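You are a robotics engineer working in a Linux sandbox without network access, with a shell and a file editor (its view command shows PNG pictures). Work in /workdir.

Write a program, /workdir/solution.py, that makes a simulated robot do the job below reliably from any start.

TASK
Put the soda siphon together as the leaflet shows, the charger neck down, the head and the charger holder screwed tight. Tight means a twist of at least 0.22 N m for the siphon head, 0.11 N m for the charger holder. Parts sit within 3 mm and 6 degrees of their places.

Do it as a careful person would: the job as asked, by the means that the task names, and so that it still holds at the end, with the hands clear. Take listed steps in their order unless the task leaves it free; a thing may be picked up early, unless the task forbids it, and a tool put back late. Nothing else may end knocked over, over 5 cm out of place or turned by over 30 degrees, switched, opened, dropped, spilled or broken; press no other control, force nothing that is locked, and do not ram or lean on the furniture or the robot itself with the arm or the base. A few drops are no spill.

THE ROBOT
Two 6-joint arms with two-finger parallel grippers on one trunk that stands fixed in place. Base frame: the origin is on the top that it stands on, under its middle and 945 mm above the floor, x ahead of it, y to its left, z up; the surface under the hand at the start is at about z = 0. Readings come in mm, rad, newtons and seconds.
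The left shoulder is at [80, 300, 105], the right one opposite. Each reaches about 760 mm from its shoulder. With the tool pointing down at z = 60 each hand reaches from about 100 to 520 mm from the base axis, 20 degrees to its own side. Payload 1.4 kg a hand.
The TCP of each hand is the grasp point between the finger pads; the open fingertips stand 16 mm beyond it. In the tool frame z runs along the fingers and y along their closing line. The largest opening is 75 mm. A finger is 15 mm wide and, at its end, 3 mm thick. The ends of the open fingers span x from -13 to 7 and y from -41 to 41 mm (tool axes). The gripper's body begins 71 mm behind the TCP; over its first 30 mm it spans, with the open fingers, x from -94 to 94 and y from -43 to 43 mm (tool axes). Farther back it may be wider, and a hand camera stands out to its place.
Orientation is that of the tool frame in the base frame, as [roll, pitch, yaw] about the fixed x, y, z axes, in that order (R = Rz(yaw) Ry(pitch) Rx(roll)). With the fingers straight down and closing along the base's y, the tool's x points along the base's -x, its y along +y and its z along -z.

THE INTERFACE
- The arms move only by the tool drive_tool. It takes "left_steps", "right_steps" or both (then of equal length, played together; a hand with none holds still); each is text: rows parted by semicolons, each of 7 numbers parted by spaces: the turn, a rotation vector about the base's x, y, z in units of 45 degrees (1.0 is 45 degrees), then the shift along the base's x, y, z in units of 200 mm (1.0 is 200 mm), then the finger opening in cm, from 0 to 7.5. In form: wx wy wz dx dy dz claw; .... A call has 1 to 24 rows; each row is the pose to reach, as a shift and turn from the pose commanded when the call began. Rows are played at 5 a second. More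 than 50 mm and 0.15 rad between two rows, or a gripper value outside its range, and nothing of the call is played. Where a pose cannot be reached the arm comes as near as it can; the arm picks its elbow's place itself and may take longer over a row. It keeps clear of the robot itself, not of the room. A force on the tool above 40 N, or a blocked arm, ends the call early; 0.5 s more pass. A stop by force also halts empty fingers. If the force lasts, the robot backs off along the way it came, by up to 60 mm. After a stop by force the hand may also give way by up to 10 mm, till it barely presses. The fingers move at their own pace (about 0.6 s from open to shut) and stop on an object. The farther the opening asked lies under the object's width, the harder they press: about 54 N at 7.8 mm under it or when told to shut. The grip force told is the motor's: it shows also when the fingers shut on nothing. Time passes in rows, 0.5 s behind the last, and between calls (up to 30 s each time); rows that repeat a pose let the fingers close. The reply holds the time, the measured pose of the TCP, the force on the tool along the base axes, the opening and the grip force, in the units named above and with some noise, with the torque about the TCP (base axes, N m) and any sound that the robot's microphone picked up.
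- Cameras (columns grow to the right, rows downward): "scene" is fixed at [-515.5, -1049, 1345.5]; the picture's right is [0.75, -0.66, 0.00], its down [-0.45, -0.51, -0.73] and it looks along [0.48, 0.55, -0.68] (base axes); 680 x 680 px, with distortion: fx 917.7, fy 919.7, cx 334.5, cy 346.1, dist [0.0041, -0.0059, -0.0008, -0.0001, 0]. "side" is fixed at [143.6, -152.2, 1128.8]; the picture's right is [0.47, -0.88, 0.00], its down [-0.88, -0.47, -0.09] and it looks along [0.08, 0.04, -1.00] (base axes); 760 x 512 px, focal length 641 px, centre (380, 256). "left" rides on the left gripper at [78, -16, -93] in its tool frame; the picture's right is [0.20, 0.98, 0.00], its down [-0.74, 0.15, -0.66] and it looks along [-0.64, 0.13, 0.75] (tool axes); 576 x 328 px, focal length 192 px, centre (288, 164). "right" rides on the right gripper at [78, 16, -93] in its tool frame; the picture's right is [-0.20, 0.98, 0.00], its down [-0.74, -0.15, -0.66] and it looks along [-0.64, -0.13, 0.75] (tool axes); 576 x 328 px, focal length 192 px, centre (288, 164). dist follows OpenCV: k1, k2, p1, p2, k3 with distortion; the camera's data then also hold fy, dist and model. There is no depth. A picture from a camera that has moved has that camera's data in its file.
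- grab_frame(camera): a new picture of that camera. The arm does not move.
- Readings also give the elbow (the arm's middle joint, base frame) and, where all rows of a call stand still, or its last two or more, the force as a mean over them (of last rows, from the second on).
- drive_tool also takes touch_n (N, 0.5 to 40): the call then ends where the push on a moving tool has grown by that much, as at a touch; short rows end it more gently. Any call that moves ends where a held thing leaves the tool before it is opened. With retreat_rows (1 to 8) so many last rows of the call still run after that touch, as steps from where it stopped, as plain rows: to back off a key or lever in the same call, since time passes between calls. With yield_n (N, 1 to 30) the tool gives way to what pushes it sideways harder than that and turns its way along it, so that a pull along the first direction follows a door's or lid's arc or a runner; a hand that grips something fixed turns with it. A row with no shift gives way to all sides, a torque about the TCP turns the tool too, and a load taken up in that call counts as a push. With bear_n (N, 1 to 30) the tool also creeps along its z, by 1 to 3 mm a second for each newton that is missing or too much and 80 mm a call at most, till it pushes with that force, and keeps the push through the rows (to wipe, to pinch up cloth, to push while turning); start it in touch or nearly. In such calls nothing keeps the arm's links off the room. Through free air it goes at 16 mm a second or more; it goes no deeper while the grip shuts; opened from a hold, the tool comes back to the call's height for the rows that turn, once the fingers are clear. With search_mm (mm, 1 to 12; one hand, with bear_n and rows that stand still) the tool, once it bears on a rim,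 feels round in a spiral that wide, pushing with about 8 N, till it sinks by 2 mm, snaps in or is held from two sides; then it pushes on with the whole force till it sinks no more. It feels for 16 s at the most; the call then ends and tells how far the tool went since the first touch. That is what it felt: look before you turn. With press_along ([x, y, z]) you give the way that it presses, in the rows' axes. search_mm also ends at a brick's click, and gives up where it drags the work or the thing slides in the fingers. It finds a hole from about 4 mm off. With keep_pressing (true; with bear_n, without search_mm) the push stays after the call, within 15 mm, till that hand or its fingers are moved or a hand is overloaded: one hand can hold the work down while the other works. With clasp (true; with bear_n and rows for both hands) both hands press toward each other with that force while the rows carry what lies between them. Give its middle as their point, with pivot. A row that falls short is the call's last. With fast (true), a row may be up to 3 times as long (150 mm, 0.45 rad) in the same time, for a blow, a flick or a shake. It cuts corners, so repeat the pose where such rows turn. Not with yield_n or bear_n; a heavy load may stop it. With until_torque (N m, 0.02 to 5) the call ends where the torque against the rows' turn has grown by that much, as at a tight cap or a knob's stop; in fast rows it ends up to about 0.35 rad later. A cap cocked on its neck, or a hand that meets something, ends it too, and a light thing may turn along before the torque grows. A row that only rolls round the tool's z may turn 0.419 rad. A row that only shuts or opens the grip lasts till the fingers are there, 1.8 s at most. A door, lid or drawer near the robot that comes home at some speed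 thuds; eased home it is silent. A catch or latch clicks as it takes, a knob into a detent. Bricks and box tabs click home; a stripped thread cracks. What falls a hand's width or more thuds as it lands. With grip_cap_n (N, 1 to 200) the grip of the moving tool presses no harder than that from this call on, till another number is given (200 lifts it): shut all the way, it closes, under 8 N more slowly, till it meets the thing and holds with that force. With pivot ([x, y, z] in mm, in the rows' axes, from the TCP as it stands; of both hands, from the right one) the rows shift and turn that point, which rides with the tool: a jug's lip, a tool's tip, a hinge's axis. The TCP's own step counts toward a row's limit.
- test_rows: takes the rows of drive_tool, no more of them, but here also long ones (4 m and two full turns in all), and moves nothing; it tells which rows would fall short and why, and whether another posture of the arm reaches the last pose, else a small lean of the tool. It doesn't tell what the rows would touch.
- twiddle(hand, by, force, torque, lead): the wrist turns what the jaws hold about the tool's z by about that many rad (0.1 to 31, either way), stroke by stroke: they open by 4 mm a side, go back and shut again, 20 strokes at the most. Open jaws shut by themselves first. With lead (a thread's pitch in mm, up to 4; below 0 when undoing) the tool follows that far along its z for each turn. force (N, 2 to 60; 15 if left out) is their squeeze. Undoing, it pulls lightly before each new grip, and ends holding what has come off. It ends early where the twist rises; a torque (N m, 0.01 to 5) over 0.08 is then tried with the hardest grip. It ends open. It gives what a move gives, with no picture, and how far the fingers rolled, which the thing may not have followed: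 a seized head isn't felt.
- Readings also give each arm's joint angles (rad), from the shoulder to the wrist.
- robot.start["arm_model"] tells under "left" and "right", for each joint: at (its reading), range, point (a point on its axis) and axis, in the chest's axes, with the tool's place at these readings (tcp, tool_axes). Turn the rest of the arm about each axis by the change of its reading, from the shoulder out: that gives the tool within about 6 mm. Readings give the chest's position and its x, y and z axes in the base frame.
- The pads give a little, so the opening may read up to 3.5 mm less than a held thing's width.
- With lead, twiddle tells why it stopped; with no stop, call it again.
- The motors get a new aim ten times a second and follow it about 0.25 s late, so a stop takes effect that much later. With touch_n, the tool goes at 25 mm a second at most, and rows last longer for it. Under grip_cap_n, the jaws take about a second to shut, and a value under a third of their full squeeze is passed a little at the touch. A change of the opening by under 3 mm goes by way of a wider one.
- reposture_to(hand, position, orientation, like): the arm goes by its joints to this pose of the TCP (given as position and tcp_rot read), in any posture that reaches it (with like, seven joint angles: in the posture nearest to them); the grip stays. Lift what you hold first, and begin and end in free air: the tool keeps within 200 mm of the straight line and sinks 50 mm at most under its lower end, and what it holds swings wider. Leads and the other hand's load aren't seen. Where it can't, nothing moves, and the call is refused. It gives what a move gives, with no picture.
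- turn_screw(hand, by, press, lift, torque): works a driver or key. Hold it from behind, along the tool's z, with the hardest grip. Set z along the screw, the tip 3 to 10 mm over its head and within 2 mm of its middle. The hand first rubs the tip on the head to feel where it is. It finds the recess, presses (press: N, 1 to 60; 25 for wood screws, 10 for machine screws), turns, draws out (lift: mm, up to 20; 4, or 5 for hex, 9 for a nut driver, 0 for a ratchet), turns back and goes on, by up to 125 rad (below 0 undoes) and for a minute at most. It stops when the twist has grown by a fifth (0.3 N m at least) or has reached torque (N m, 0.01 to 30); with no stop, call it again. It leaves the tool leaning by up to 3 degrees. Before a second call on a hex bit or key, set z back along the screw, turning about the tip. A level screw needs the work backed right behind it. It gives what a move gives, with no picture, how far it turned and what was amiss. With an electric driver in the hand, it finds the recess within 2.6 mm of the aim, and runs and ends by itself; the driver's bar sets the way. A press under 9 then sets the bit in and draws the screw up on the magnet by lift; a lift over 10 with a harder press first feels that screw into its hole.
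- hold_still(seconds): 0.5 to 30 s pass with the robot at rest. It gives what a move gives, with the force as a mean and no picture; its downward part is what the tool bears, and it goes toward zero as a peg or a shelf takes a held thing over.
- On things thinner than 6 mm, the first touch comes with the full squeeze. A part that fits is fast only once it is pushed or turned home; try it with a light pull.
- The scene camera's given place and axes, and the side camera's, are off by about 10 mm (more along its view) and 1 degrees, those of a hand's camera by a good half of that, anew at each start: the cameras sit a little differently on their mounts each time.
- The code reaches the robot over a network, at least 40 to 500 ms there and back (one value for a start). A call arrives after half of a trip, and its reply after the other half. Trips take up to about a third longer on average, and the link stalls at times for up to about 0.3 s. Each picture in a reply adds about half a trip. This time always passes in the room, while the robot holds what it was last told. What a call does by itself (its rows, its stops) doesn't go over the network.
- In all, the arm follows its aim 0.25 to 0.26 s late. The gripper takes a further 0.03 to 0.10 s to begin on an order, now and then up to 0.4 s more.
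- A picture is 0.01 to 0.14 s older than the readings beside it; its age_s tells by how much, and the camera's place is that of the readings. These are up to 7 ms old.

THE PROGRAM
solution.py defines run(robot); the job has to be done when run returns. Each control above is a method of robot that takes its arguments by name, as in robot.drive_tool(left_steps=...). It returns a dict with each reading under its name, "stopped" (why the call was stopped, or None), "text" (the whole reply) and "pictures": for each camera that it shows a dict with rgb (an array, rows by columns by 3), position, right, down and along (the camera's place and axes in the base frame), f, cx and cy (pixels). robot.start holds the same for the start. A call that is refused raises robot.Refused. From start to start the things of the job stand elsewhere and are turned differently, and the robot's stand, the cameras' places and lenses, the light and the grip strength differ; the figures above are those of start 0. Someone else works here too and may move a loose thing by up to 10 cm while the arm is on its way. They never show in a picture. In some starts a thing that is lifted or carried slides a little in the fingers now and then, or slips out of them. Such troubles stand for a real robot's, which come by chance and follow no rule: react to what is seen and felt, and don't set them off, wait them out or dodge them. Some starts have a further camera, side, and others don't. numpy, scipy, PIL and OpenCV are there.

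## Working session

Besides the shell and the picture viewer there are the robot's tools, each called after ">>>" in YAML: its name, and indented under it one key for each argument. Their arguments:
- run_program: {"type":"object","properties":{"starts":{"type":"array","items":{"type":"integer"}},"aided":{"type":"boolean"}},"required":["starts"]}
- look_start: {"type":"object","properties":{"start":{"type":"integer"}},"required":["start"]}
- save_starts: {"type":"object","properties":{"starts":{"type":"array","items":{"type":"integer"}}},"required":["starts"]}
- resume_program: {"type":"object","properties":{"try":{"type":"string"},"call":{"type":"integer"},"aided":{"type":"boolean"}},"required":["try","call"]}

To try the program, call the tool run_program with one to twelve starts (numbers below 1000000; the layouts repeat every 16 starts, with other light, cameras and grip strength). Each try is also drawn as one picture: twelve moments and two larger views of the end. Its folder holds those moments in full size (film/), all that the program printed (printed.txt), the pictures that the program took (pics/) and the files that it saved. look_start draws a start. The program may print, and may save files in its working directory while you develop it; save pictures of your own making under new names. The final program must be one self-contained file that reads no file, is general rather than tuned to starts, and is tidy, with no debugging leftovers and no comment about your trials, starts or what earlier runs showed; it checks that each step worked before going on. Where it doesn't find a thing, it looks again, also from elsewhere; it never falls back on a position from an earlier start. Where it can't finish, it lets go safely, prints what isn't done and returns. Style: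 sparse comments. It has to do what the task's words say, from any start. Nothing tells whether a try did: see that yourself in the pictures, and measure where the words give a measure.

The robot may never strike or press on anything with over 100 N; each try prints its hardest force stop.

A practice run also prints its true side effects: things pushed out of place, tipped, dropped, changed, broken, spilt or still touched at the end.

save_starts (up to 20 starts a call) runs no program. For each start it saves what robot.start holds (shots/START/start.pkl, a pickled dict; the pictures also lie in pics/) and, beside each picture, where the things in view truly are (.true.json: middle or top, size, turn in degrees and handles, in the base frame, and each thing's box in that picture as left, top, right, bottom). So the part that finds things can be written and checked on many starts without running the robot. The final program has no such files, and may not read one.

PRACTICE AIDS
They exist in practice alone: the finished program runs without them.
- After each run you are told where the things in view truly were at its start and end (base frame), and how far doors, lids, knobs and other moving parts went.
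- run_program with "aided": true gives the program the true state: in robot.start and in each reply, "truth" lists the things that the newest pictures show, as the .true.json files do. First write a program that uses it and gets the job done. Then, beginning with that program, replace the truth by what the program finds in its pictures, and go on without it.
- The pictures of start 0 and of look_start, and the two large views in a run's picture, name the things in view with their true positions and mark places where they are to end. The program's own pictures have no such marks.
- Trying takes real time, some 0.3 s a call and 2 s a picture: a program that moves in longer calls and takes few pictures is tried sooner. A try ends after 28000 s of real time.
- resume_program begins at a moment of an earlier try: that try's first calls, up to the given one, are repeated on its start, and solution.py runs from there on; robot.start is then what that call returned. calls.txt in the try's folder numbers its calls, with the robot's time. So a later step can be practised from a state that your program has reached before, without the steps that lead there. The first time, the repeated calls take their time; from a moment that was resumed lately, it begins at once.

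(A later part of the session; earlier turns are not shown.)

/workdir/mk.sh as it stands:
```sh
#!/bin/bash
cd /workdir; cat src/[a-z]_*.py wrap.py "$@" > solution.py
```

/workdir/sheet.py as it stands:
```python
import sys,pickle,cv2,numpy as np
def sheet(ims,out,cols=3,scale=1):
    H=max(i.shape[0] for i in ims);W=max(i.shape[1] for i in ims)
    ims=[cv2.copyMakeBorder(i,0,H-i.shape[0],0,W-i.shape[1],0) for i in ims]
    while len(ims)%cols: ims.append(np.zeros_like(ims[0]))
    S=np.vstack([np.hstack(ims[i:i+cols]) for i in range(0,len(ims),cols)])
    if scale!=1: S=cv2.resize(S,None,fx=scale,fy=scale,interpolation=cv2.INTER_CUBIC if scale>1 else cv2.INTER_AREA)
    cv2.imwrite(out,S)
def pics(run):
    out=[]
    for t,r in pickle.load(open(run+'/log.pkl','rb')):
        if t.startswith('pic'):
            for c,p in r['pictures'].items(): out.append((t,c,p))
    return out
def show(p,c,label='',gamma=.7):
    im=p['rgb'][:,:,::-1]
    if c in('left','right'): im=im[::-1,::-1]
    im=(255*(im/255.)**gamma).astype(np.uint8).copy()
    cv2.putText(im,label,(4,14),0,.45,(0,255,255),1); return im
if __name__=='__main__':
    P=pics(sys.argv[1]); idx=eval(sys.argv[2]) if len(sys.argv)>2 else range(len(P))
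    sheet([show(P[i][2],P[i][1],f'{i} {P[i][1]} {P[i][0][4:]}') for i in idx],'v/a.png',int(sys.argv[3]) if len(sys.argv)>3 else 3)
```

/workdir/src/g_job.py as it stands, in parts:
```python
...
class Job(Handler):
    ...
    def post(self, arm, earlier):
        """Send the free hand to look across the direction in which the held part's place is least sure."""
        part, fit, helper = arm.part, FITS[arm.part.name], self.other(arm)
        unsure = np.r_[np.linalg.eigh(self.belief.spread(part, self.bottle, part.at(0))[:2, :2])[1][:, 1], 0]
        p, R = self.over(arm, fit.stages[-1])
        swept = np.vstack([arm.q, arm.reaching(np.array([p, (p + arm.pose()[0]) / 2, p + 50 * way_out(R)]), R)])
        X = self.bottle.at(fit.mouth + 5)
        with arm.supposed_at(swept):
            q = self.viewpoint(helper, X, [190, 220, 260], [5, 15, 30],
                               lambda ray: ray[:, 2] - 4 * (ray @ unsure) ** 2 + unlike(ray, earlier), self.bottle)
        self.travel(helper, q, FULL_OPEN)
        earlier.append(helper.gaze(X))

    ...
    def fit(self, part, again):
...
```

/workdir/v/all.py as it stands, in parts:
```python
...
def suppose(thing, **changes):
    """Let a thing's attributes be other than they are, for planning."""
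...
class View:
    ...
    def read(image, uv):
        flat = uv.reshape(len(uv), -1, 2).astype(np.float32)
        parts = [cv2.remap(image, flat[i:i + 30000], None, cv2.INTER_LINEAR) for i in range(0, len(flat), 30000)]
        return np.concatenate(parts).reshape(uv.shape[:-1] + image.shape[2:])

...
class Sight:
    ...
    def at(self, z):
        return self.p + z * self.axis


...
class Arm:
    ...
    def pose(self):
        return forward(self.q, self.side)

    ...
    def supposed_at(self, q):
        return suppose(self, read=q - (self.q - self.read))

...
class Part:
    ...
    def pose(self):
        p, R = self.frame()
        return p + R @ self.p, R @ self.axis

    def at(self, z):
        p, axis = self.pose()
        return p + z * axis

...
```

```bash
cd /workdir && cat wrap.py mock.py lg.sh ovs.py
```

```text
# ---- development wrapper
import pickle,time,traceback,os,copy
np.set_printoptions(precision=1,suppress=True,linewidth=200)
NM={'siphon bottle':'bottle','measuring sleeve':'sleeve','riser tube':'riser','gas charger':'charger','siphon head':'head','charger holder':'holder'}
KEY={'bottle':'bottle','measuring sleeve':'sleeve','riser tube':'riser','charger':'charger','siphon head':'head','charger holder':'holder'}
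class Dev:
    def __init__(s,robot):
        s.r=robot; s.start=robot.start; s.Refused=robot.Refused; s.T={}; s.n=0; s.f=open('dev.txt','w',buffering=1); s.lf=open('calls.pkl','wb'); s.w=None; s.t0=time.time(); s.t=0; s.truth(robot.start); os.makedirs('ov',exist_ok=True); s.keep('start',{},robot.start); s.hook=None
    def keep(s,name,kw,rep): pickle.dump((name,kw,rep),s.lf); s.lf.flush()
    def truth(s,rep):
        s.fresh=set()
        for t in rep.get('truth',[]): s.T[NM.get(t['name'],t['name'])]=t; s.fresh.add(NM.get(t['name'],t['name']))
    def say(s,*a): print(f'[{s.n} {time.time()-s.t0:.0f}s]',*a,file=s.f)
    def __getattr__(s,name):
        def call(**kw):
            rep=getattr(s.r,name)(**kw); s.n+=1; s.truth(rep); s.keep(name,kw,rep)
            if name!='grab_frame':
                h='left' if 'left_steps' in kw else 'right'; rows=kw.get(h+'_steps','').split(';'); s.t=rep.get('time_s',0)
                last=np.array(rows[-1].split(),float) if rows[0] else np.zeros(7)
                snd=[l for l in rep['text'].split('\n') if not l.startswith(('left_','right_','time_s','chest','truth','left joints allow','right joints allow','stopped'))]
                s.say(name[:5],h[0],len(rows),'d',last[3:6]*200,'w%.0f'%(45*norm(last[:3])),{k:v for k,v in kw.items() if 'steps' not in k} or '','P',np.array(rep[h+'_position']),'F',np.array(rep[h+'_force']),'Tz',rep[h+'_ft_torque'][2],rep[('left' if h=='right' else 'right')+'_ft_torque'][2],'g',rep[h+'_gripper_width'],rep[h+'_gripper_force'],'STOP '+rep['stopped'] if rep['stopped'] else '','SND '+' '.join(snd)[:200] if ''.join(snd).strip() else '')
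            return rep
        return call
def brief(x):
    if isinstance(x,(Arm,Part)): return x.name.split()[-1]
    if isinstance(x,Grip): return f'{x.z:.0f}/{np.arctan2(-x.axis[0],-x.axis[2])/DEG:.0f}'
    if isinstance(x,np.ndarray): return f'az{bearing(-x[:,0])/DEG:.0f}' if x.shape==(3,3) else str(x) if x.size<7 else '..'
    if isinstance(x,(tuple,list)): return '('+','.join(brief(y) for y in x[:7])+')'
    if isinstance(x,(float,np.floating)): return f'{x:.2f}'
    return '..' if isinstance(x,(dict,Shot)) else str(x)
def spy(w,dev):
    dev.w=w; w.dev=dev; hv=w.hand_view; see=w.see; sight=w.sight; picture=w.picture; ids={}
    def pic(arm): p=picture(arm); p['id']=dev.n; return p
    def hand_view(arm,pic):
        v=hv(arm,pic); v.im=(255*(pic['rgb'][:,:,::-1]/255.)**.7).astype(np.uint8).copy(); v.id=pic.get('id',0); v.txt=arm.name[0]+str(v.id)
        if not os.path.exists(f'ov/{v.id:04d}.jpg'): dump(v)
        return v
    def dump(v):
        im=v.im[::-1,::-1].copy(); cv2.putText(im,v.txt,(4,14),0,.45,(0,255,255),1); cv2.imwrite(f'ov/{v.id:04d}.jpg',im,[cv2.IMWRITE_JPEG_QUALITY,95])
    def sight2(arm,view,part,*a,**k):
        s=sight(arm,view,part,*a,**k); dev.s=s; return s
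    def see2(arm,view,part,*a,**k):
        ok=see(arm,view,part,*a,**k); s=dev.s; key=KEY[part.name]
        X,_=view.visible(*view.edge_points(part.shape,s.p,s.axis,part.shown))
        for u in np.round(view.pixels(X)).astype(int) if len(X) else []: view.im[u[1],u[0]]=(0,255,0) if ok else (0,0,255)
        view.txt+=f' {key[:3]} {s.quality:.2f}'; dump(view); t=dev.T.get(key) if key in dev.fresh and view.id==dev.n else None
        dev.say('   see',arm.name[0],key,bool(ok),f'q{s.quality:.2f} n{s.count}','sh',s.shift,'rot',rotvec(s.R)/DEG,'est',part.at(90 if part is w.bottle else part.shape.height/2),part.pose()[1][:2]/DEG,*(['true',t['centre'],t['tilt']] if t else []))
        return ok
    w.hand_view,w.see,w.sight,w.picture=hand_view,see2,sight2,pic
    def trace(name,pre=True):
        f=getattr(w,name)
        def g(*a,**k):
            if pre: dev.say('>>',name,*[brief(x) for x in a],f't={dev.t:.0f}')
            if dev.hook: dev.hook(name,*a)
            try: r=f(*a,**k)
            except Trouble as e:
                if not hasattr(e,'said'): dev.say('TROUBLE',name,e); e.said=1
                raise
            if r is not None: dev.say('<<',name,brief(r))
            return r
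        setattr(w,name,g)
    for n in 'survey mount locate approach pick put_down insert post lower seated tighten snug let_go clear_away'.split(): trace(n)
    for n in 'centre detour find travel withdraw'.split(): trace(n,False)
    watch=w.watch
    def watch2(arm):
        r=watch(arm); part=arm.part; b=w.bottle; h=w.height(part); z=max(FITS[part.name].mouth-h,0) if not FITS[part.name].thread else 0
        dev.say('OFFSET',across(part.at(z)-b.p,b.axis)[:2],'h %.1f'%h,(part.pose()[1]-b.axis)[:2]/DEG); return r
    w.watch=watch2
    seated=w.seated; stack=w.stack
    def stack2(part,z):
        if z is not None and part.p is not None: dev.say('SEAT',part.name,'dz %.1f'%(w.height(part)-z),'top off',across(part.at(part.shape.height)-w.bottle.p,w.bottle.axis)[:2],'lean',(part.axis-w.bottle.axis)[:2]/DEG)
        stack(part,z)
    w.stack=stack2
HOOK=None
def run(robot):
    dev=Dev(robot)
    try:
        w=Job(dev); spy(w,dev)
        if HOOK: HOOK(w,dev)
        w.assemble()
    except Exception: dev.say(traceback.format_exc()); print(traceback.format_exc()[-900:])
    dev.say('END',f't={dev.t:.0f} cpu={time.process_time():.0f}')
# crude stand-in for the robot: kinematics, rule-based contacts and a flat renderer.  mock.py LAYOUT SEED [events]
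import pickle,sys,os,json,time,glob,shutil
N,SEED=int(sys.argv[1]),int(sys.argv[2]); EV=sys.argv[3:]
D=f'/workdir/runs/m{N}_{SEED}'; shutil.rmtree(D,ignore_errors=True); os.makedirs(D); src=open('/workdir/solution.py').read(); os.chdir(D); open('solution.py','w').write(src); exec(compile(src,D+'/solution.py','exec'))
rng=np.random.default_rng(SEED); INV={v:k for k,v in NM.items()}
class Mock:
    class Refused(Exception): pass
    def __init__(s):
        st=pickle.load(open(f'/workdir/shots/{N}/start.pkl','rb')); T={}
        for f in glob.glob(f'/workdir/shots/{N}/pics/000_*.true.json'):
            for t in json.load(open(f))['things']: T[NM.get(t['name'],t['name'])]=t
        w=s.w=World(); w.note(st); s.t=0; s.seat={}; s.turned={}; s.hits={}; s.cap={}; s.tz={}; s.twist={}; s.ev=list(EV)
        for k in NM.values(): getattr(w,k).p=np.r_[T[k]['centre'][:2],round(T[k]['foot_top_z'][0])].astype(float)
        w.block.p=np.array(T['parts block']['centre'],float); w.block.R=turn(UP*T['parts block']['yaw']*DEG)
        x,y=T['leaflet']['centre'][:2]; yaw=(T['leaflet']['yaw']+90)*DEG; s.board=BOARD@turn(yaw*UP).T+[x,y,0]
        w.leaflet.R=turn(yaw*UP)@basis(unit(BOARD[3]-BOARD[0]),[0,-1,0]); w.leaflet.p=s.board.mean(0)+46*w.leaflet.R[:,2]
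        for a in w.arms: a.error[:6]=rng.normal(size=6)*JOINT_OFFSET*.9; a.cmd=forward(a.read,a.side); a.eye=a.eye+rng.normal(size=3)*2; a.on=None; s.tz[a]=0
        s.start=s.reply(); s.start['pictures']={a.name:s.render(a) for a in w.arms}
    def reply(s,stopped=None):
        r=dict(text='',stopped=stopped,time_s=s.t)
        for a in s.w.arms: r.update({a.name+'_joint angles':np.insert(a.read,2,0),a.name+'_position':forward(a.read,a.side)[0],a.name+'_gripper_width':round(a.width,1),a.name+'_gripper_force':0,a.name+'_force':[0,0,0],a.name+'_ft_torque':[0,0,round(s.tz[a]+rng.normal()*.04,2)]})
        return r
    def grab_frame(s,camera):
        s.t+=.5; return {'pictures':{camera:s.render(getattr(s.w,camera))},'truth':[dict(name=INV[KEY[p.name]],centre=p.at(p.shape.height/2).round(),tilt=round(np.arccos(min(p.pose()[1][2],1))/DEG)) for p in s.w.parts]}
    def render(s,a):
        w=s.w; p,R=a.pose(); eye=p+R@a.eye; C=a.lens@R.T; im=np.full((656,1152,3),(170,150,125),np.uint8); items=[]
        def col(c,k=0): return np.array([182,162,137])*np.exp(np.linalg.solve(TINTS.T,c)+k)-12
        def add(X,c,key=None): items.append((norm(X.mean(0)-eye) if key is None else key,X,c))
        ring=level(np.arange(32)*np.pi/16)
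        def pieces(part,z0=-1):
            q,ax=part.pose(); rr=ring@turn(swing(UP,ax+1e-9)).T; P=part.shape.profile; out=[]
            for (r0,h0),(r1,h1) in zip(P[:-1],P[1:]):
                if h1-h0>.3 and h1>z0: h0=max(h0,z0); out.append((q+ax*(h0+h1)/2,np.vstack([q+h0*ax+r0*rr,q+h1*ax+r1*rr]),col(part.colour[0],.28+.08*(r0>12))*(.8 if part is w.sleeve and r0<12 else 1),max(r0,r1)))
            return out
        bz=w.bottle.pose()[0]
        for part in w.parts:
            q,ax=part.pose(); z0=-1
            if w.block.gap(q+ax*2)<0: z0=52-q[2]
            inb=part is not w.bottle and norm((q-bz)[:2])<6 and ax[2]>.9
            if inb and not FITS[part.name].thread: z0=FITS[part.name].mouth+bz[2]-q[2]
            for m,X,c,r in pieces(part,z0): add(X,c,norm(m-eye)-(120 if inb and FITS[part.name].thread else 0)-(40 if z0>0 and not inb else 0)-(40 if part is w.holder and inb else 0))
        B=w.block.p+(grid([-1,1],[-1,1],[-1,1])*BLOCK_HALF)@w.block.R.T; d=norm(w.block.p-eye); add(B,col([-.7,.22,.24]),d+20); add(B[1::2],col([-.3,.22,.24]),d+19); add(s.board,col([.3,0,0]),2000)
        for b in w.other(a).balls(): add(b[:3]+ring@C*b[3]*.8,(50,50,50))
        for f in finger_corners(a.width)+[HOUSING]: add(p+f@R.T,(45,45,45),-500)
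        for _,X,c in sorted(items,key=lambda i:-i[0]):
            L=(X-eye)@C.T; 
            if (L[:,2]<5).any():
                if (L[:,2]>5).sum()<2 or len(X)==32: continue
                L[:,2]=np.maximum(L[:,2],5)
            uv=np.clip((L[:,:2]/L[:,2:]*192+[288,164])*2-.5,-2e4,2e4); cv2.fillConvexPoly(im,cv2.convexHull(np.round(uv*16).astype(np.int32)),np.clip(c,0,255).tolist(),8,4)
        im=np.clip(cv2.resize(im,(576,328),interpolation=cv2.INTER_AREA)+rng.normal(size=(328,576,3))*1.5,0,255).astype(np.uint8)
        return dict(rgb=im,position=eye,right=C[0],down=C[1],along=C[2],f=192.,cx=288.,cy=164.)
    def lay(s,part,xy=None,az=None):
        m=part.at(part.shape.height/2)*[1,1,0] if xy is None else np.r_[xy,0]; ax=part.pose()[1]; az=(bearing(ax) if abs(ax[2])<.8 else rng.uniform(0,6.28)) if az is None else az
        part.arm=None; part.p,part.axis=part.shape.lying(az); part.p=part.p+m
        for _ in range(200):
            b=part.balls()
            if min((o.gap(b[:,:3])-b[:,3]).min() for o in s.w.solids(part))>2: break
            part.p=part.p+np.r_[rng.normal(size=2)*8,0]
        print('   mock: lying',part.name,part.at(part.shape.height/2).round(),round(az/DEG))
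    def release(s,a):
        part,b=a.part,s.w.bottle; part.p,part.axis=part.pose(); part.arm=a.part=None
        if part is not b and norm((part.p-b.p)[:2])<6 and 10<part.p[2]<FITS[part.name].mouth-1: s.seat[part]=FITS[part.name].rest; s.turned[part]=0
        elif part.axis[2]>.98 and part.p[2]<(25 if part is b else 8) and part not in(s.w.riser,s.w.charger): part.p[2]=0; part.axis=UP
        else: s.lay(part)
    def drive_tool(s,**kw):
        w=s.w; a=w.left if 'left_steps' in kw else w.right; rows=np.array([r.split() for r in kw[a.name+'_steps'].split(';')],float); b=w.bottle
        P=a.cmd[0]+np.vstack([[0,0,0],rows[:,3:6]*200]); Rs=turn(np.vstack([[0,0,0],rows[:,:3]*np.pi/4]))@a.cmd[1]; x,y=strides(P,Rs); k=3 if kw.get('fast') else 1
        if len(rows)>24 or x.max()>50*k or y.max()>.15*k or rows[:,6].max()>7.5: print('   mock: REFUSED',x.max(),y.max()); raise s.Refused('too long')
        s.t+=len(rows)*.2+.9; stop=None
        for p,R,op in zip(P[1:],Rs[1:],rows[:,6]*10):
            az0=bearing(-a.pose()[1][:,0]); q,room=inverse(p,R,a.side); q=np.clip(q,JOINT_LOW-.035,JOINT_HIGH+.035)
            if room<-.05: s.hits['reach '+a.name]=(round(room,2),dev_n())
            a.cmd=p,R; a.read=q+rng.normal(size=6)*.0007; part=a.part
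            if part:
                tip=part.at(0); floor=0 if part.pose()[1][2]>.9 else -99
                if part is not b and norm((tip-b.p)[:2])<16 and tip[2]>10:
                    f=FITS[part.name]; floor=f.rest if a.inside or norm((tip-b.p)[:2])<(5 if f.thread else 1.6) else f.mouth; a.inside=max(tip[2],floor)<f.mouth-.5
                if tip[2]<floor: a.read=inverse(p+UP*(floor-tip[2]),R,a.side)[0]
                for e in s.ev:
                    if e=='drop:'+KEY[part.name] and rng.uniform()<.12:
                        s.ev.remove(e); s.release(a); a.width=0; a.cmd=forward(a.read,a.side); return s.reply('stopped in row 3: the held thing left the tool')
                    if e=='slide:'+KEY[part.name] and rng.uniform()<.1: s.ev.remove(e); T=turn([0,5*DEG,0]); part.p=T@part.p+[2,0,2]; part.axis=T@part.axis
            if a.on is not None and a.on in s.seat:
                c=a.on; th=FITS[c.name].thread; s.turned[c]=min(s.turned[c]+((az0-bearing(-a.pose()[1][:,0]))/DEG+180)%360-180,1080+17); tw=max(s.turned[c]-1080,0)*.03
                s.tz[a],s.tz[w.other(a)]=tw,-tw; s.twist[c.name]=round(max(s.twist.get(c.name,0),tw),2); s.seat[c]=FITS[c.name].rest-min(s.turned[c],1080)/360*th.pitch
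                if w.other(a).on is not b: s.hits['unheld']=dev_n()
            tcp,Rt=a.pose()
            for e in list(s.ev):
                if e[:4] in('move','topp'):
                    o=getattr(w,e.split(':')[1])
                    if norm(o.at(o.shape.height)-tcp)<90:
                        s.ev.remove(e); xy=o.p[:2]+level(rng.uniform(0,6.28))[:2]*90
                        if e[0]=='t': s.lay(o,xy)
                        else: o.p=np.r_[xy,0]; print('   mock: moved',o.name,xy.round())
            if op>a.width:
                if a.part: s.release(a)
                if a.on in s.turned: s.turned[a.on]=min(s.turned[a.on],1080)
                a.on=None; a.width=op; s.tz={x:0 for x in s.tz}
            elif not a.part and a.on is None and op<a.width:
                was=a.width; a.width=op
                for o in sorted(w.parts,key=lambda o:-o.shape.radius_at(np.clip((tcp-o.at(0))@o.axis,0,o.shape.height-3))):
                    z=(tcp-o.at(0))@o.pose()[1]; g=Rt.T@(o.at(z)-tcp); r=float(o.shape.radius_at(min(z,o.shape.height-3)))
                    if op<2*r and 0<z<o.shape.height+8 and abs(g[1])+r<was/2+1 and norm(g[[0,2]])<13:
                        a.width=2*r-1.2
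                        if abs(g[1])>3: s.hits['offcentre '+o.name]=(g.round(1).tolist(),dev_n())
                        if o in s.seat and FITS[o.name].thread and w.other(a).on is b or o is b and kw.get('grip_cap_n')==40 and z<130 and len(s.seat)>2: a.on=o
                        else: ax=unit(Rt.T@o.axis*[1,0,1]); o.p,o.axis,o.arm,a.part=g*[1,0,1]-z*ax,ax,a,o; a.inside=s.seat.pop(o,None) is not None
                        break
            for o,z in s.seat.items(): o.p,o.axis=b.at(z),b.pose()[1]
            X,rad=arm_balls(a.q,a.side,a.width)
            def hit(n,g):
                if g<0 and g<s.hits.get(n,(0,))[0]: s.hits[n]=(round(g,1),dev_n())
            for o in w.solids(a.part,w.stands[a is w.right]):
                g=o.gap(X,hull=True)-rad; near=isinstance(o,Part) and norm(across(tcp-o.at(0),o.pose()[1]))<45; nm=getattr(o,'name','box')
                hit(f'{a.name} {nm}',g[:-16].min() if near else g.min())
                if a.part and o not in s.seat and o is not b and not(o is w.block and a.part.at(0)[2]<53): L=a.part.balls(); hit(f'load {nm}',(o.gap(tcp+L[:,:3]@Rt.T)-L[:,3]).min()+3)
            hit('arms',(ball_gap(X,np.vstack([w.other(a).balls(),MAST]))-rad).min()); hit('table',(tcp+np.vstack(finger_corners(a.width))@Rt.T)[:,2].min()); hit('table body',(X[:-16,2]-rad[:-16]).min())
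        return s.reply(stop)
def dev_n(): return DEV.n
_D=Dev
def Dev(r):
    global DEV; DEV=_D(r); DEV.keep=lambda *a:0; return DEV
m=Mock(); t=time.time(); import io,contextlib; buf=io.StringIO()
with contextlib.redirect_stdout(buf): run(m)
print(N,SEED,EV,'seated',len(m.seat),m.twist,'hits',m.hits,f'sim {m.t:.0f} calls {DEV.n} cpu {time.time()-t:.0f}','unused',m.ev); print(''.join('     '+l+'\n' for l in buf.getvalue().split('\n') if l and 'is in place' not in l),end='')
#!/bin/bash
# lg.sh RUN from to [grep]
awk -v a=$2 -v b=$3 '{n=substr($1,2)+0; if ($1 !~ /^\[/ || (n>=a && n<=b)) print}' /workdir/runs/$1*/dev.txt | grep -E "${4:-.}" | sed -E 's/ +/ /g; s/\[ /[/g; s/ \]/]/g; s/\.0([],])/\1/g; s/ [0-9]+s\]/]/' | cut -c1-${W:-190}
import sys,glob,cv2
from sheet import sheet
run=sys.argv[1]; F=sorted(glob.glob(f'runs/{run}/ov/*.jpg')); lo,hi=(int(x) for x in sys.argv[2].split('-')) if '-' in sys.argv[2] else (0,0)
ids=[int(x) for x in sys.argv[2].split(',')] if not hi else None
F=[f for f in F if (lo<=int(f[-8:-4])<=hi if hi else int(f[-8:-4]) in ids)][:16]
crop=len(sys.argv)>3
ims=[cv2.imread(f) for f in F]
if crop:
    for im in ims: im[40:58,168:408]=im[:18,:240]
    ims=[im[40:,168:408] for im in ims]
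sheet(ims,'v/a.png',4 if crop else 3,1.7 if crop else 1)
```

```bash
cd /workdir && python3 - <<'E'
import re
s=open('src/g_job.py').read()
s=s.replace("""        X = self.bottle.at(fit.mouth + 5)
        with arm.supposed_at(swept):""","""        X, (foot, axis) = self.bottle.at(fit.mouth + 5), part.pose()
        with arm.supposed_at(swept), suppose(part, arm=None, p=foot, axis=axis):""")
open('src/g_job.py','w').write(s)
E
./mk.sh; export OMP_NUM_THREADS=1; (timeout 550 python3 mock.py 9 1 > v/m9.txt 2>&1 & timeout 550 python3 mock.py 5 1 > v/m5.txt 2>&1; wait); cat v/m9.txt v/m5.txt
```

```text
9 1 [] seated 3 {'siphon head': 0.51} hits {} sim 751 calls 468 cpu 183 unused []
     siphon head: the siphon head is not screwed home
     siphon head: the siphon head is not screwed home
     siphon head: the siphon head is not screwed home
     siphon head: the siphon head is not screwed home
     siphon head: the siphon head is not screwed home
     siphon head: the siphon head is not screwed home
     siphon head: the siphon head is not screwed home
     siphon head: the siphon head is not screwed home
     Not done: siphon head, charger, charger holder (giving up on the siphon head).
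5 1 [] seated 3 {'siphon head': 0.51} hits {} sim 796 calls 476 cpu 189 unused []
     siphon head: the siphon head is not screwed home
     siphon head: the siphon head is not screwed home
     siphon head: the siphon head is not screwed home
     siphon head: the siphon head is not screwed home
     siphon head: the siphon head is not screwed home
     siphon head: the siphon head is not screwed home
     siphon head: the siphon head is not screwed home
     siphon head: the siphon head is not screwed home
     Not done: siphon head, charger, charger holder (giving up on the siphon head).
```

```bash
cd /workdir && grep -nE ">> |<< |TROUBLE|SEAT" runs/m9_1/dev.txt | sed -n 1,90p | cut -c1-150; 
```

```text
1:[0 0s] >> survey t=0
52:[28 25s] << find ()
53:[28 36s] >> mount sleeve t=64
54:[28 38s] >> pick left sleeve 57/35 az-38 t=64
55:[28 38s] >> approach left sleeve 57/35 az-38 t=64
66:[38 40s] >> insert left t=76
70:[40 41s] >> post left () t=79
86:[49 43s] << centre 0.70
87:[49 43s] >> lower left t=88
101:[55 45s] << lower True
102:[55 45s] >> let_go left t=93
105:[57 45s] << let_go sleeve
106:[57 45s] >> seated sleeve 130.30 right t=97
111:[59 46s] SEAT measuring sleeve dz -0.2 top off [ 0.1 -0.1] lean [-0.4 -0.4]
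112:[59 46s] << seated True
113:[59 46s] >> mount tube t=97
116:[61 48s] >> pick left tube 166/55 az-22 t=103
117:[61 48s] >> approach left tube 166/55 az-22 t=103
128:[71 50s] >> insert left t=115
133:[73 52s] >> post left () t=118
170:[89 59s] << centre 2.69
171:[89 59s] >> post left ([ 0.6  0.8 -0.1]) t=131
212:[109 66s] << centre 1.86
213:[109 66s] >> lower left t=149
228:[115 68s] << lower False
229:[115 68s] >> post left ([ 0.6  0.8 -0.1],[-0.3  0.9 -0.1]) t=153
254:[127 72s] << centre 1.31
255:[127 72s] >> lower left t=167
289:[142 78s] << lower True
290:[142 78s] >> let_go left t=181
293:[144 78s] << let_go tube
294:[144 78s] >> seated tube 29 right t=185
299:[146 78s] SEAT riser tube dz -0.1 top off [-0.1  0.1] lean [-0.3 -0.1]
300:[146 78s] << seated True
301:[146 78s] >> mount head t=185
304:[148 80s] >> pick right head 66/42 az105 t=191
305:[148 80s] >> approach right head 66/42 az105 t=191
317:[159 82s] >> insert right t=206
321:[161 83s] >> post right () t=210
335:[168 86s] << centre 0.59
336:[168 86s] >> lower right t=217
355:[177 89s] << lower True
356:[177 89s] >> let_go right t=223
359:[179 89s] << let_go head
360:[179 89s] >> seated head 177 left t=227
366:[181 90s] SEAT siphon head dz -0.2 top off [0.6 0.3] lean [0.1 0. ]
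367:[181 90s] << seated True
368:[181 90s] >> tighten head t=227
371:[183 92s] >> approach right bottle 124/95 az-113 t=234
380:[191 94s] >> approach left bottle 241/65 az8 t=244
417:[227 101s] >> snug left head (1.06,1.13,0.13,-1.82) t=332
427:[236 101s] >> seated head 171 t=347
443:[245 107s] << seated False
444:[245 107s] SEAT siphon head dz -0.1 top off [0.8 1.5] lean [ 0.6 -0.1]
445:[245 107s] TROUBLE tighten the siphon head is not screwed home
447:[246 108s] >> tighten head t=370
448:[246 109s] >> approach right bottle 124/95 az-113 t=370
457:[254 111s] >> approach left bottle 235/65 az8 t=380
464:[260 112s] >> snug left head (1.06,1.13,0.13,-1.82) t=388
472:[267 112s] >> seated head 171 t=399
488:[276 118s] << seated False
489:[276 118s] SEAT siphon head dz -0.1 top off [0.9 1.5] lean [ 0.6 -0. ]
490:[276 118s] TROUBLE tighten the siphon head is not screwed home
492:[277 118s] >> tighten head t=422
493:[277 119s] >> approach right bottle 124/95 az-113 t=422
502:[285 121s] >> approach left bottle 235/65 az8 t=433
509:[291 123s] >> snug left head (1.06,1.13,0.13,-1.82) t=441
518:[299 123s] >> seated head 171 t=454
534:[308 128s] << seated False
535:[308 128s] SEAT siphon head dz 0.3 top off [1.  1.5] lean [ 0.6 -0. ]
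536:[308 128s] TROUBLE tighten the siphon head is not screwed home
538:[309 129s] >> tighten head t=477
539:[309 130s] >> approach right bottle 124/95 az-113 t=477
548:[317 132s] >> approach left bottle 235/65 az8 t=488
555:[323 133s] >> snug left head (1.06,1.13,0.13,-1.82) t=496
564:[331 133s] >> seated head 171 t=509
580:[340 139s] << seated False
581:[340 139s] SEAT siphon head dz 1.0 top off [0.9 1.5] lean [0.6 0.4]
582:[340 139s] TROUBLE tighten the siphon head is not screwed home
584:[341 139s] >> tighten head t=532
585:[341 140s] >> approach right bottle 124/95 az-113 t=532
595:[350 142s] >> approach left bottle 235/65 az8 t=544
602:[356 143s] >> snug left head (1.06,1.13,0.13,-1.82) t=552
611:[364 143s] >> seated head 171 t=565
627:[373 149s] << seated False
628:[373 149s] SEAT siphon head dz 0.7 top off [0.8 1.5] lean [0.6 0. ]
629:[373 149s] TROUBLE tighten the siphon head is not screwed home
631:[374 150s] >> tighten head t=588
632:[374 150s] >> approach right bottle 124/95 az-113 t=588
641:[382 152s] >> approach left bottle 235/65 az7 t=598
```

```bash
cd /workdir && ./lg.sh m9_1 227 246; ./lg.sh m9_1 71 144 | cut -c1-170 | head -120; python3 ovs.py m9_1 236-246
```

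```text
[227] see l bottle True q0.84 n161 sh [-0. 0.1 -0.3] rot [0. 0. 0.] est [313.5 18.2 89.7] [-0.2 -0.1] true [317. 21. 90.] 0
[227] >> snug left head (1.06,1.13,0.13,-1.82) t=332
[228] drive l 4 d [-0.1 0. -0.4] w0 {'grip_cap_n': 200} P [311.3 24.5 239.8] F [0 0 0] Tz -0.04 -0.04 g 23.8 0 
[229] drive l 4 d [0.2 -0.9 -1.1] w8 P [311.3 24. 238.5] F [0 0 0] Tz 0.02 0.05 g 23.8 0 
[230] drive l 4 d [0. -0.7 0.3] w10 P [311.5 23.1 238.8] F [0 0 0] Tz 0.18 -0.26 g 23.8 0 
[231] drive l 4 d [-0.2 -0.3 0.2] w7 P [311.1 23. 239.5] F [0 0 0] Tz 0.42 -0.45 g 23.8 0 
[232] drive l 4 d [-0.1 -0.1 0.1] w3 P [311. 22.4 238.6] F [0 0 0] Tz 0.53 -0.52 g 23.8 0 
[233] drive l 2 d [0. 0. 0.] w0 P [311.2 22.9 238.7] F [0 0 0] Tz -0.01 -0.05 g 53.0 0 
[234] drive l 3 d [-33.1 13.8 34.4] w0 P [278.2 36.6 273.6] F [0 0 0] Tz 0.07 -0.07 g 53.0 0 
[235] drive r 2 d [0. 0. 0.] w0 P [316.2 13.4 124.9] F [0 0 0] Tz -0.01 -0.02 g 75.0 0 
[236] drive r 3 d [-18.2 -42.8 19.4] w0 P [298.2 -29.6 144.] F [0 0 0] Tz -0.02 -0.04 g 75.0 0 
[236] >> seated head 171 t=347
[237] drive r 20 d [-23.4 -300.8 159.] w82 P [275. -330.2 303.6] F [0 0 0] Tz -0.03 0.02 g 75.0 0 
[238] drive l 2 d [-29.8 25.8 4.8] w3 P [248.5 62.5 278.8] F [0 0 0] Tz -0.01 -0.06 g 75.0 0 
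[239] see l bottle False q0.00 n32 sh [-1.8 2. -1.9] rot [-0.2 0.1 -0.] est [313.5 18.2 89.7] [-0.2 -0.1] true [317. 21. 90.] 0
[239] see l bottle False q0.00 n31 sh [-0.1 4.1 -2.6] rot [-0.4 0.2 -0.] est [313.5 18.2 89.7] [-0.2 -0.1] true [317. 21. 90.] 0
[239] see l head True q0.71 n119 sh [-0.9 1.3 -0.4] rot [-0.2 -0.3 0.] est [312.8 18.4 202.6] [-0.4 0.1] true [317. 21. 203.] 0
[240] drive l 8 d [21.7 264.2 25.4] w30 P [270. 326.4 304.] F [0 0 0] Tz -0.0 -0.03 g 75.0 0 
[241] drive r 11 d [28.8 273.7 -21.7] w73 P [303.4 -56.5 281.8] F [0 0 0] Tz -0.03 0.04 g 75.0 0 
[242] see r bottle False q0.00 n17 sh [0.1 -2.3 -4.] rot [0.3 0. -0.] est [313.6 18.1 89.7] [-0.2 -0.1] true [317. 21. 90.] 0
[242] see r bottle False q0.00 n32 sh [1.8 -2.5 -2.4] rot [0.2 0.2 -0.] est [313.6 18.1 89.7] [-0.2 -0.1] true [317. 21. 90.] 0
[242] see r head True q0.71 n116 sh [2.4 0.4 -1.] rot [0.4 0.7 0.] est [313. 18.8 202.1] [0.2 -0.2] true [317. 21. 203.] 0
[243] drive r 11 d [-28. -275.1 22.4] w74 P [275.5 -331.6 304.3] F [0 0 0] Tz -0.01 -0.01 g 75.0 0 
[244] drive l 13 d [37.5 -232. -20.6] w83 P [307.8 94.3 283.1] F [0 0 0] Tz 0.06 0.04 g 75.0 0 
[245] see l bottle False q0.00 n11 sh [1.6 0.9 -4.5] rot [-0.3 0.3 0.] est [313.5 18.1 89.7] [-0.2 -0.1] true [317. 21. 90.] 0
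[245] see l bottle False q0.00 n0 sh [0.8 -1.2 5.] rot [-0.3 1.9 1.5] est [313.5 18.1 89.7] [-0.2 -0.1] true [317. 21. 90.] 0
[245] see l head True q0.70 n117 sh [2.7 3.8 0.1] rot [-0.2 0.2 0.] est [313.2 19.4 202.6] [0.4 -0.2] true [317. 21. 203.] 0
[245] << seated False
[245] SEAT siphon head dz -0.1 top off [0.8 1.5] lean [0.6 -0.1]
[245] TROUBLE tighten the siphon head is not screwed home
[246] drive l 13 d [-37.2 234.1 21.1] w83 P [270.5 328.3 304.3] F [0 0 0] Tz 0.04 0.0 g 75.0 0 
[246] >> tighten head t=370
[246] >> approach right bottle 124/95 az-113 t=370
[71] see l riser True q0.98 n111 sh [-1.9 0.5 0.3] rot [-0.1 -0.5 0.] est [332.8 183.9 161.9] [0.2 0.2] true [338. 184. 163.] 0
[71] >> insert left t=115
[72] drive l 8 d [-18.8 -158.1 136.] w23 P [310. 26.8 386.] F [0 0 0] Tz 0.0 -0.01 g 27.4 0 
[73] see l riser True q0.98 n111 sh [-1.2 0.9 0.3] rot [-0.1 -0.3 -0.] est [315. 21.2 299.1] [0.1 -0.1] true [319. 20. 299.] 0
[73] see l bottle False q0.00 n0 sh [0.6 -0.5 2.8] rot [0. -0. -0.] est [315. 21.3 89.9] [0. -0.2] true [317. 21. 90.] 0
[73] see l bottle False q0.00 n0 sh [-3.7 -6.8 3.] rot [-0.7 0.5 1.9] est [315. 21.3 89.9] [0. -0.2] true [317. 21. 90.] 0
[73] >> post left () t=118
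[74] drive r 9 d [-8.4 264.6 -75.5] w51 P [265.6 -65.8 228.6] F [0 0 0] Tz 0.04 0.0 g 75.0 0 
[75] see l riser True q0.98 n111 sh [-0.8 0.6 0.2] rot [-0.1 -0.2 -0.] est [314.8 21.3 299.1] [0. -0.1] true [319. 20. 299.] 0
[75] see l bottle False q0.00 n0 sh [-2.9 -0.2 0.2] rot [0. -0. -0.] est [315. 21.3 89.9] [0. -0.2] true [317. 21. 90.] 0
[75] see l bottle False q0.00 n0 sh [-3.7 -6.8 3.] rot [-0.7 0.5 1.9] est [315. 21.3 89.9] [0. -0.2] true [317. 21. 90.] 0
[76] see r bottle True q0.69 n121 sh [-0.7 -1.9 -1.] rot [0.2 -0.1 -0.] est [314.9 21.2 89.9] [0. -0.2] true [317. 21. 90.] 0
[76] see r riser True q0.96 n84 sh [-2.7 -8. -0.5] rot [0.2 0.1 0.] est [314.3 16.9 299.5] [0.2 0.3] true [319. 20. 299.] 0
[76] OFFSET [-0.8 -4.3] h 214.6 [0.2 0.4]
[77] drive l 3 d [0.9 2.7 -19.6] w0 P [310.9 29.6 365.8] F [0 0 0] Tz 0.03 0.02 g 27.4 0 
[78] drive l 1 d [0.2 -0.5 0.6] w0 P [311. 28.9 366.7] F [0 0 0] Tz -0.0 -0.03 g 27.4 0 
[79] see l riser True q0.97 n113 sh [-0.7 0.6 0.2] rot [0.1 0. 0.] est [314.8 20.6 279.4] [-0. -0.1] true [320. 23. 280.] 1
[79] see l bottle False q0.00 n0 sh [-1.2 3.2 0.9] rot [0. -0. -0.] est [314.9 21.1 89.9] [0. -0.1] true [317. 21. 90.] 0
[79] see l bottle False q0.00 n0 sh [-4.5 -0.8 1.9] rot [0. -0. -0.] est [314.9 21.1 89.9] [0. -0.1] true [317. 21. 90.] 0
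[80] see r bottle True q0.69 n121 sh [-0.2 -0.3 0.1] rot [0.3 -0.3 -0.] est [314.8 21.1 89.9] [-0. -0.1] true [317. 21. 90.] 0
[80] see r riser True q0.96 n99 sh [-3.6 -6.2 0.9] rot [0.1 -0.1 -0.] est [313.8 17.7 280.9] [0. 0.2] true [320. 23. 280.] 1
[80] OFFSET [-1. -3.4] h 196.0 [0. 0.3]
[81] drive l 1 d [0.9 2.4 -1.6] w0 P [311.9 31.2 364.7] F [0 0 0] Tz 0.05 0.0 g 27.4 0 
[82] see l riser True q0.98 n111 sh [-0.7 0.5 0.2] rot [-0.2 -0.3 -0.] est [314.8 20.7 278.8] [-0. -0.1] true [321. 26. 278.] 1
[82] see l bottle False q0.00 n0 sh [-0.8 1.7 -1.7] rot [0. -0. -0.] est [314.8 21.1 89.8] [-0. -0.1] true [317. 21. 90.] 0
[82] see l bottle False q0.00 n0 sh [3.1 1.9 1.5] rot [0. -0. -0.] est [314.8 21.1 89.8] [-0. -0.1] true [317. 21. 90.] 0
[83] see r bottle True q0.69 n121 sh [-0.1 -0.1 0.1] rot [0.3 -0.4 -0.] est [314.8 21.1 89.8] [-0. -0.1] true [317. 21. 90.] 0
[83] see r riser True q0.97 n100 sh [-2.6 -3.2 -1.9] rot [0.2 0.1 0.] est [314. 19.5 277.9] [0.1 -0.2] true [321. 26. 278.] 1
[83] OFFSET [-1. -1.1] h 193.0 [0.2 -0.]
[84] drive l 1 d [0.5 1.2 1.1] w0 P [312.3 32.2 366.1] F [0 0 0] Tz -0.07 -0.02 g 27.4 0 
[85] see l riser True q0.98 n111 sh [-0.7 0.5 0.2] rot [-0.2 -0.3 -0.] est [314.6 20.5 279.2] [-0.1 -0.1] true [322. 27. 279.] 1
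[85] see l bottle False q0.00 n0 sh [-0.3 2. -2.1] rot [0. -0. -0.] est [314.8 21.1 89.8] [-0. -0.1] true [317. 21. 90.] 0
[85] see l bottle False q0.00 n0 sh [-0.6 -2.7 2.6] rot [0. -0. -0.] est [314.8 21.1 89.8] [-0. -0.1] true [317. 21. 90.] 0
[86] see r bottle True q0.69 n121 sh [-0. 0. -0.] rot [0.2 -0.3 -0.] est [314.8 21.1 89.8] [-0. -0.1] true [317. 21. 90.] 0
[86] see r riser True q0.96 n98 sh [-2.9 -3.5 0.6] rot [0.2 -0. 0.] est [313.6 19.3 279.9] [0. -0.] true [322. 27. 279.] 1
[86] OFFSET [-1.1 -1.6] h 195.1 [0.1 0.1]
[87] drive l 1 d [0.9 1.1 -0.7] w0 P [313.1 33.4 365.4] F [0 0 0] Tz -0.03 0.01 g 27.4 0 
[88] see l riser True q0.98 n111 sh [-0.5 0.4 0.1] rot [-0.2 -0.3 -0.] est [314.6 20.9 279.1] [-0.1 -0.1] true [323. 28. 278.] 1
[88] see l bottle False q0.00 n0 sh [0.4 -3.5 -0.4] rot [0. -0. -0.] est [314.8 21.1 89.8] [-0.1 -0.1] true [317. 21. 90.] 0
[88] see l bottle False q0.00 n0 sh [-1. -3. 2.7] rot [0. -0. -0.] est [314.8 21.1 89.8] [-0.1 -0.1] true [317. 21. 90.] 0
[89] see r bottle True q0.69 n121 sh [-0. -0. -0.] rot [0.2 -0.3 -0.] est [314.8 21.1 89.8] [-0.1 -0.1] true [317. 21. 90.] 0
[89] see r riser True q0.97 n99 sh [-1.9 -2.2 -0.1] rot [0.2 -0. 0.] est [313.9 20.2 279.3] [-0. -0.1] true [323. 28. 278.] 1
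[89] OFFSET [-0.7 -0.5] h 194.5 [0. 0.]
[89] << centre 2.69
[89] >> post left ([0.6 0.8 -0.1]) t=131
[90] drive r 11 d [84.1 24.1 -26.8] w61 P [349.4 -41.3 201.8] F [0 0 0] Tz -0.04 0.04 g 75.0 0 
[91] see l riser True q0.96 n111 sh [-0.4 0.4 0.1] rot [-0.2 -0.3 -0.] est [313.9 20.2 279.3] [-0.1 -0.] true [323. 28. 278.] 1
[91] see l bottle False q0.00 n0 sh [-0.3 -4.2 0.1] rot [0. -0. -0.] est [314.8 21.1 89.8] [-0.1 -0.1] true [317. 21. 90.] 0
[91] see l bottle False q0.00 n0 sh [-5.6 -2.3 1.9] rot [0. -0. -0.] est [314.8 21.1 89.8] [-0.1 -0.1] true [317. 21. 90.] 0
[92] see r bottle True q0.71 n183 sh [3.3 -1.3 -1.] rot [0. 0.7 0.] est [315. 21. 89.8] [-0. -0.1] true [317. 21. 90.] 0
[92] see r riser True q0.97 n62 sh [10.7 -0.1 -0.5] rot [0.2 -0.4 -0.] est [320.1 26. 279.2] [-0.9 -0.6] true [323. 28. 278.] 1
[92] OFFSET [6.7 6.5] h 194.4 [-0.8 -0.5]
[93] drive l 1 d [-4.2 -4.8 -0.1] w1 P [308.7 28.6 364.9] F [0 0 0] Tz -0.02 -0.0 g 27.4 0 
[94] drive l 1 d [0.1 -0. 0.3] w0 P [309. 28.4 365.6] F [0 0 0] Tz -0.02 0.02 g 27.4 0 
[95] drive l 1 d [-0.1 0.1 -0.2] w0 P [308.9 29.3 365.6] F [0 0 0] Tz 0.01 0.03 g 27.4 0 
[96] drive l 1 d [-0. -0.5 -0.2] w0 P [308.5 28.5 366.1] F [0 0 0] Tz -0.05 -0.0 g 27.4 0 
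[97] see l riser True q0.95 n111 sh [-0.6 0.5 0.1] rot [-0.1 -0.2 -0.] est [314.3 20.2 279.9] [-0.2 0.] true [317. 22. 279.] 0
[97] see l bottle False q0.00 n0 sh [2.5 -0.1 0.1] rot [0. -0. -0.] est [314.8 20.7 89.8] [-0.1 -0.1] true [317. 21. 90.] 0
[97] see l bottle False q0.00 n0 sh [-1.6 2.3 0.4] rot [-0.6 0.5 1.7] est [314.8 20.7 89.8] [-0.1 -0.1] true [317. 21. 90.] 0
[98] see r bottle True q0.71 n183 sh [-0.1 0.1 0.1] rot [0. -0.1 0.] est [314.7 20.7 89.8] [-0.1 -0.1] true [317. 21. 90.] 0
[98] see r riser True q0.94 n62 sh [2.1 -3.4 -0.5] rot [0.1 -0. 0.] est [315.1 19.9 279.7] [-0.3 0.1] true [317. 22. 279.] 0
[98] OFFSET [0.9 -0.6] h 194.9 [-0.2 0.2]
[99] drive l 1 d [-0.4 0.1 -0.3] w0 P [308.5 28.3 365.3] F [0 0 0] Tz -0.02 0.01 g 27.4 0 
[100] see l riser True q0.94 n112 sh [-0.5 0.4 0.2] rot [0.1 0.1 0.] est [314.7 20.1 278.8] [-0. -0.2] true [317. 22. 278.] 1
[100] see l bottle False q0.00 n0 sh [-0.5 2.7 -1.2] rot [0. -0. -0.] est [314.7 20.7 89.8] [-0.1 -0.1] true [317. 21. 90.] 0
[100] see l bottle False q0.00 n0 sh [-1.3 2.7 0.3] rot [-0.6 0.5 1.7] est [314.7 20.7 89.8] [-0.1 -0.1] true [317. 21. 90.] 0
[101] see r bottle True q0.70 n183 sh [-0.1 0.2 0.] rot [-0. -0.1 -0.] est [314.6 20.7 89.8] [-0.1 -0.1] true [317. 21. 90.] 0
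[101] see r riser True q0.95 n64 sh [1.1 -2.9 -1.8] rot [-0. 0. 0.] est [314.9 19.5 277.6] [0. -0.2] true [317. 22. 278.] 1
[101] OFFSET [0.4 -0.6] h 192.8 [0.1 -0.1]
[102] drive l 1 d [-0.6 0.8 1.4] w0 P [307.9 29.2 366.3] F [0 0 0] Tz 0.03 0.06 g 27.4 0 
[103] drive l 1 d [0. -0.1 0.3] w0 P [308. 29.3 367.1] F [0 0 0] Tz -0.01 0.04 g 27.4 0 
[104] see l riser True q0.93 n112 sh [-0.6 0.5 0.2] rot [0.1 0.1 0.] est [314.5 20.5 279.4] [-0.1 -0.1] true [317. 23. 280.] 0
[104] see l bottle False q0.00 n0 sh [0.1 -3.3 0.8] rot [0. -0. -0.] est [314.6 20.7 89.8] [-0.1 -0.1] true [317. 21. 90.] 0
[104] see l bottle False q0.00 n0 sh [-1. 3.1 0.2] rot [-0.6 0.5 1.7] est [314.6 20.7 89.8] [-0.1 -0.1] true [317. 21. 90.] 0
[105] see r bottle True q0.71 n183 sh [-0.1 0.2 -0.] rot [-0.1 -0.1 -0.] est [314.6 20.8 89.8] [-0.1 -0.1] true [317. 21. 90.] 0
[105] see r riser True q0.94 n62 sh [1.1 -3.1 0.8] rot [0.1 0. 0.] est [314.7 19.8 280.2] [-0.2 0.1] true [317. 23. 280.] 0
[105] OFFSET [0.6 -0.8] h 195.4 [-0.1 0.2]
[106] drive l 1 d [-0.2 0.3 -0.9] w0 P [308. 29. 365.4] F [0 0 0] Tz 0.02 -0.06 g 27.4 0 
[107] drive l 1 d [-0.2 0.3 0.4] w0 P [307.5 29.5 366.] F [0 0 0] Tz -0.02 0.0 g 27.4 0 
[108] see l riser True q0.96 n113 sh [-0.5 0.4 0.1] rot [0.2 0.1 0.] est [314. 20.4 279.1] [-0. -0.2] true [316. 24. 279.] 1
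[108] see l bottle False q0.00 n0 sh [-0.5 2.7 -1.2] rot [0. -0. -0.] est [314.5 20.8 89.8] [-0.1 -0.1] true [317. 21. 90.] 0
[108] see l bottle False q0.00 n0 sh [-0.7 3.4 0.] rot [0. -0. -0.] est [314.5 20.8 89.8] [-0.1 -0.1] true [317. 21. 90.] 0
[109] see r bottle True q0.71 n183 sh [-0.1 0.2 -0.] rot [-0.1 -0.1 -0.] est [314.5 20.8 89.8] [-0.1 -0.1] true [317. 21. 90.] 0
[109] see r riser True q0.96 n62 sh [0.8 -2.3 0.1] rot [0.1 0. 0.] est [314.1 20. 279.3] [-0.1 -0.1] true [316. 24. 279.] 1
[109] OFFSET [-0.1 -0.4] h 194.5 [-0. 0.]
[109] << centre 1.86
[109] >> lower left t=149
[110] drive l 2 d [0.5 -0.1 -15.3] w0 P [307.9 29.5 360.9] F [0 0 0] Tz 0.01 -0.08 g 27.4 0 
[111] see l riser True q0.93 n112 sh [-0.5 0.4 0.1] rot [0.2 0.2 0.] est [314.1 20.4 273.9] [0. -0.2] true [316. 24. 274.] 1
[111] see l bottle False q0.00 n0 sh [0.4 -1.6 2.3] rot [0. -0. -0.] est [314.4 20.8 89.8] [-0.1 -0.1] true [317. 21. 90.] 0
[111] see l bottle False q0.00 n0 sh [-2.2 4.5 3.8] rot [-0.6 0.5 1.7] est [314.4 20.8 89.8] [-0.1 -0.1] true [317. 21. 90.] 0
[112] see r bottle True q0.70 n180 sh [-0.1 0.2 -0.1] rot [-0.2 -0.1 -0.] est [314.4 20.8 89.8] [-0.1 -0.1] true [317. 21. 90.] 0
[112] see r riser True q0.97 n66 sh [1.1 -2.4 2.7] rot [0. 0. 0.] est [314.4 19.8 276.5] [-0.3 0.2] true [316. 24. 274.] 1
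[112] OFFSET [0.5 -1.1] h 191.7 [-0.2 0.3]
[113] drive l 2 d [1.1 -1.1 -14.7] w1 P [308.9 28.4 361.1] F [0 0 0] Tz -0.01 0.07 g 27.4 0 
[114] see l riser True q0.94 n113 sh [-0.3 0.2 0.1] rot [0.1 0.1 0.] est [314.1 20.4 276.2] [0.6 -0.9] true [316. 24. 274.] 2
[114] see l bottle False q0.00 n0 sh [0. 2.4 -2.8] rot [-0.6 0.5 1.7] est [314.4 20.8 89.8] [-0.1 -0.1] true [317. 21. 90.] 0
[114] see l bottle False q0.00 n0 sh [-1.1 3.2 0.3] rot [-0.6 0.5 1.8] est [314.4 20.8 89.8] [-0.1 -0.1] true [317. 21. 90.] 0
[115] see r bottle True q0.70 n180 sh [-0.1 0.2 -0.1] rot [-0.2 -0.1 -0.] est [314.4 20.9 89.8] [-0.1 -0.1] true [317. 21. 90.] 0
[115] see r riser True q0.96 n65 sh [1.3 -2.8 0.5] rot [0. 0.1 0.] est [314.5 19.7 276.8] [0.5 -0.7] true [316. 24. 274.] 2
[115] OFFSET [-0.4 0.1] h 192.0 [0.6 -0.5]
[115] << lower False
[115] >> post left ([0.6 0.8 -0.1],[-0.3 0.9 -0.1]) t=153
[116] drive r 18 d [-152.6 -2.6 28.] w91 P [196.9 -44.4 230.] F [0 0 0] Tz 0.08 -0.05 g 75.0 0 
[117] see l riser True q0.98 n113 sh [-0.3 0.2 0.1] rot [0.1 0.1 0.] est [314.5 19.7 276.8] [0.5 -0.7] true [316. 24. 274.] 2
[117] see l bottle False q0.00 n0 sh [-0.2 3.1 -1.3] rot [0. -0. -0.] est [314.4 20.9 89.8] [-0.1 -0.1] true [317. 21. 90.] 0
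[117] see l bottle False q0.00 n0 sh [-0.4 -2.3 2.9] rot [0. -0. -0.] est [314.4 20.9 89.8] [-0.1 -0.1] true [317. 21. 90.] 0
[118] see r bottle True q0.69 n119 sh [-2.2 1.1 1.8] rot [-0.1 -0.9 -0.] est [314.1 20.8 89.8] [-0.1 -0.1] true [317. 21. 90.] 0
[118] see r riser True q0.87 n107 sh [-3.2 3.3 -4.3] rot [0.5 1.2 0.] est [313.5 22.6 275.6] [1.1 -1.5] true [316. 24. 274.] 2
[118] OFFSET [-2.5 4.4] h 190.8 [1.1 -1.3]
[119] drive l 1 d [0.1 -1.5 1.2] w1 P [309. 26.9 361.3] F [0 0 0] Tz 0.12 0.01 g 27.4 0 
[120] drive l 1 d [-0.4 0.4 2.4] w1 P [308.8 27.5 339.7] F [0 0 0] Tz -0.01 -0.01 g 27.4 0 
[121] drive l 4 d [-0.3 0.1 27.1] w1 P [308.1 27.1 366.8] F [0 0 0] Tz -0.01 -0.03 g 27.4 0 
[122] drive l 1 d [0.7 -0.2 -0.1] w0 P [308.9 27.6 366.5] F [0 0 0] Tz 0.02 0.01 g 27.4 0 
[123] see l riser True q0.97 n112 sh [-0.1 0. 0.1] rot [-0.1 -0.1 -0.] est [314.2 20.7 279.4] [-0.1 -0.] true [318. 21. 280.] 0
[123] see l bottle False q0.00 n0 sh [-0.4 -4. 0.6] rot [-0.6 0.5 1.7] est [314.4 20.6 89.8] [-0. -0.1] true [317. 21. 90.] 0
[123] see l bottle False q0.00 n0 sh [-0.8 -3.1 2.3] rot [-0.7 0.5 1.9] est [314.4 20.6 89.8] [-0. -0.1] true [317. 21. 90.] 0
[124] see r bottle True q0.70 n123 sh [-1.5 -0.7 0.9] rot [0.2 -0.7 -0.] est [314.3 20.5 89.8] [-0.1 -0.1] true [317. 21. 90.] 0
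[124] see r riser True q0.90 n111 sh [-4.1 -3.2 -2.2] rot [-0.4 0.6 -0.] est [314.9 19.3 278.2] [-0.1 0.1] true [318. 21. 280.] 0
[124] OFFSET [0.9 -1.1] h 193.4 [-0. 0.2]
```

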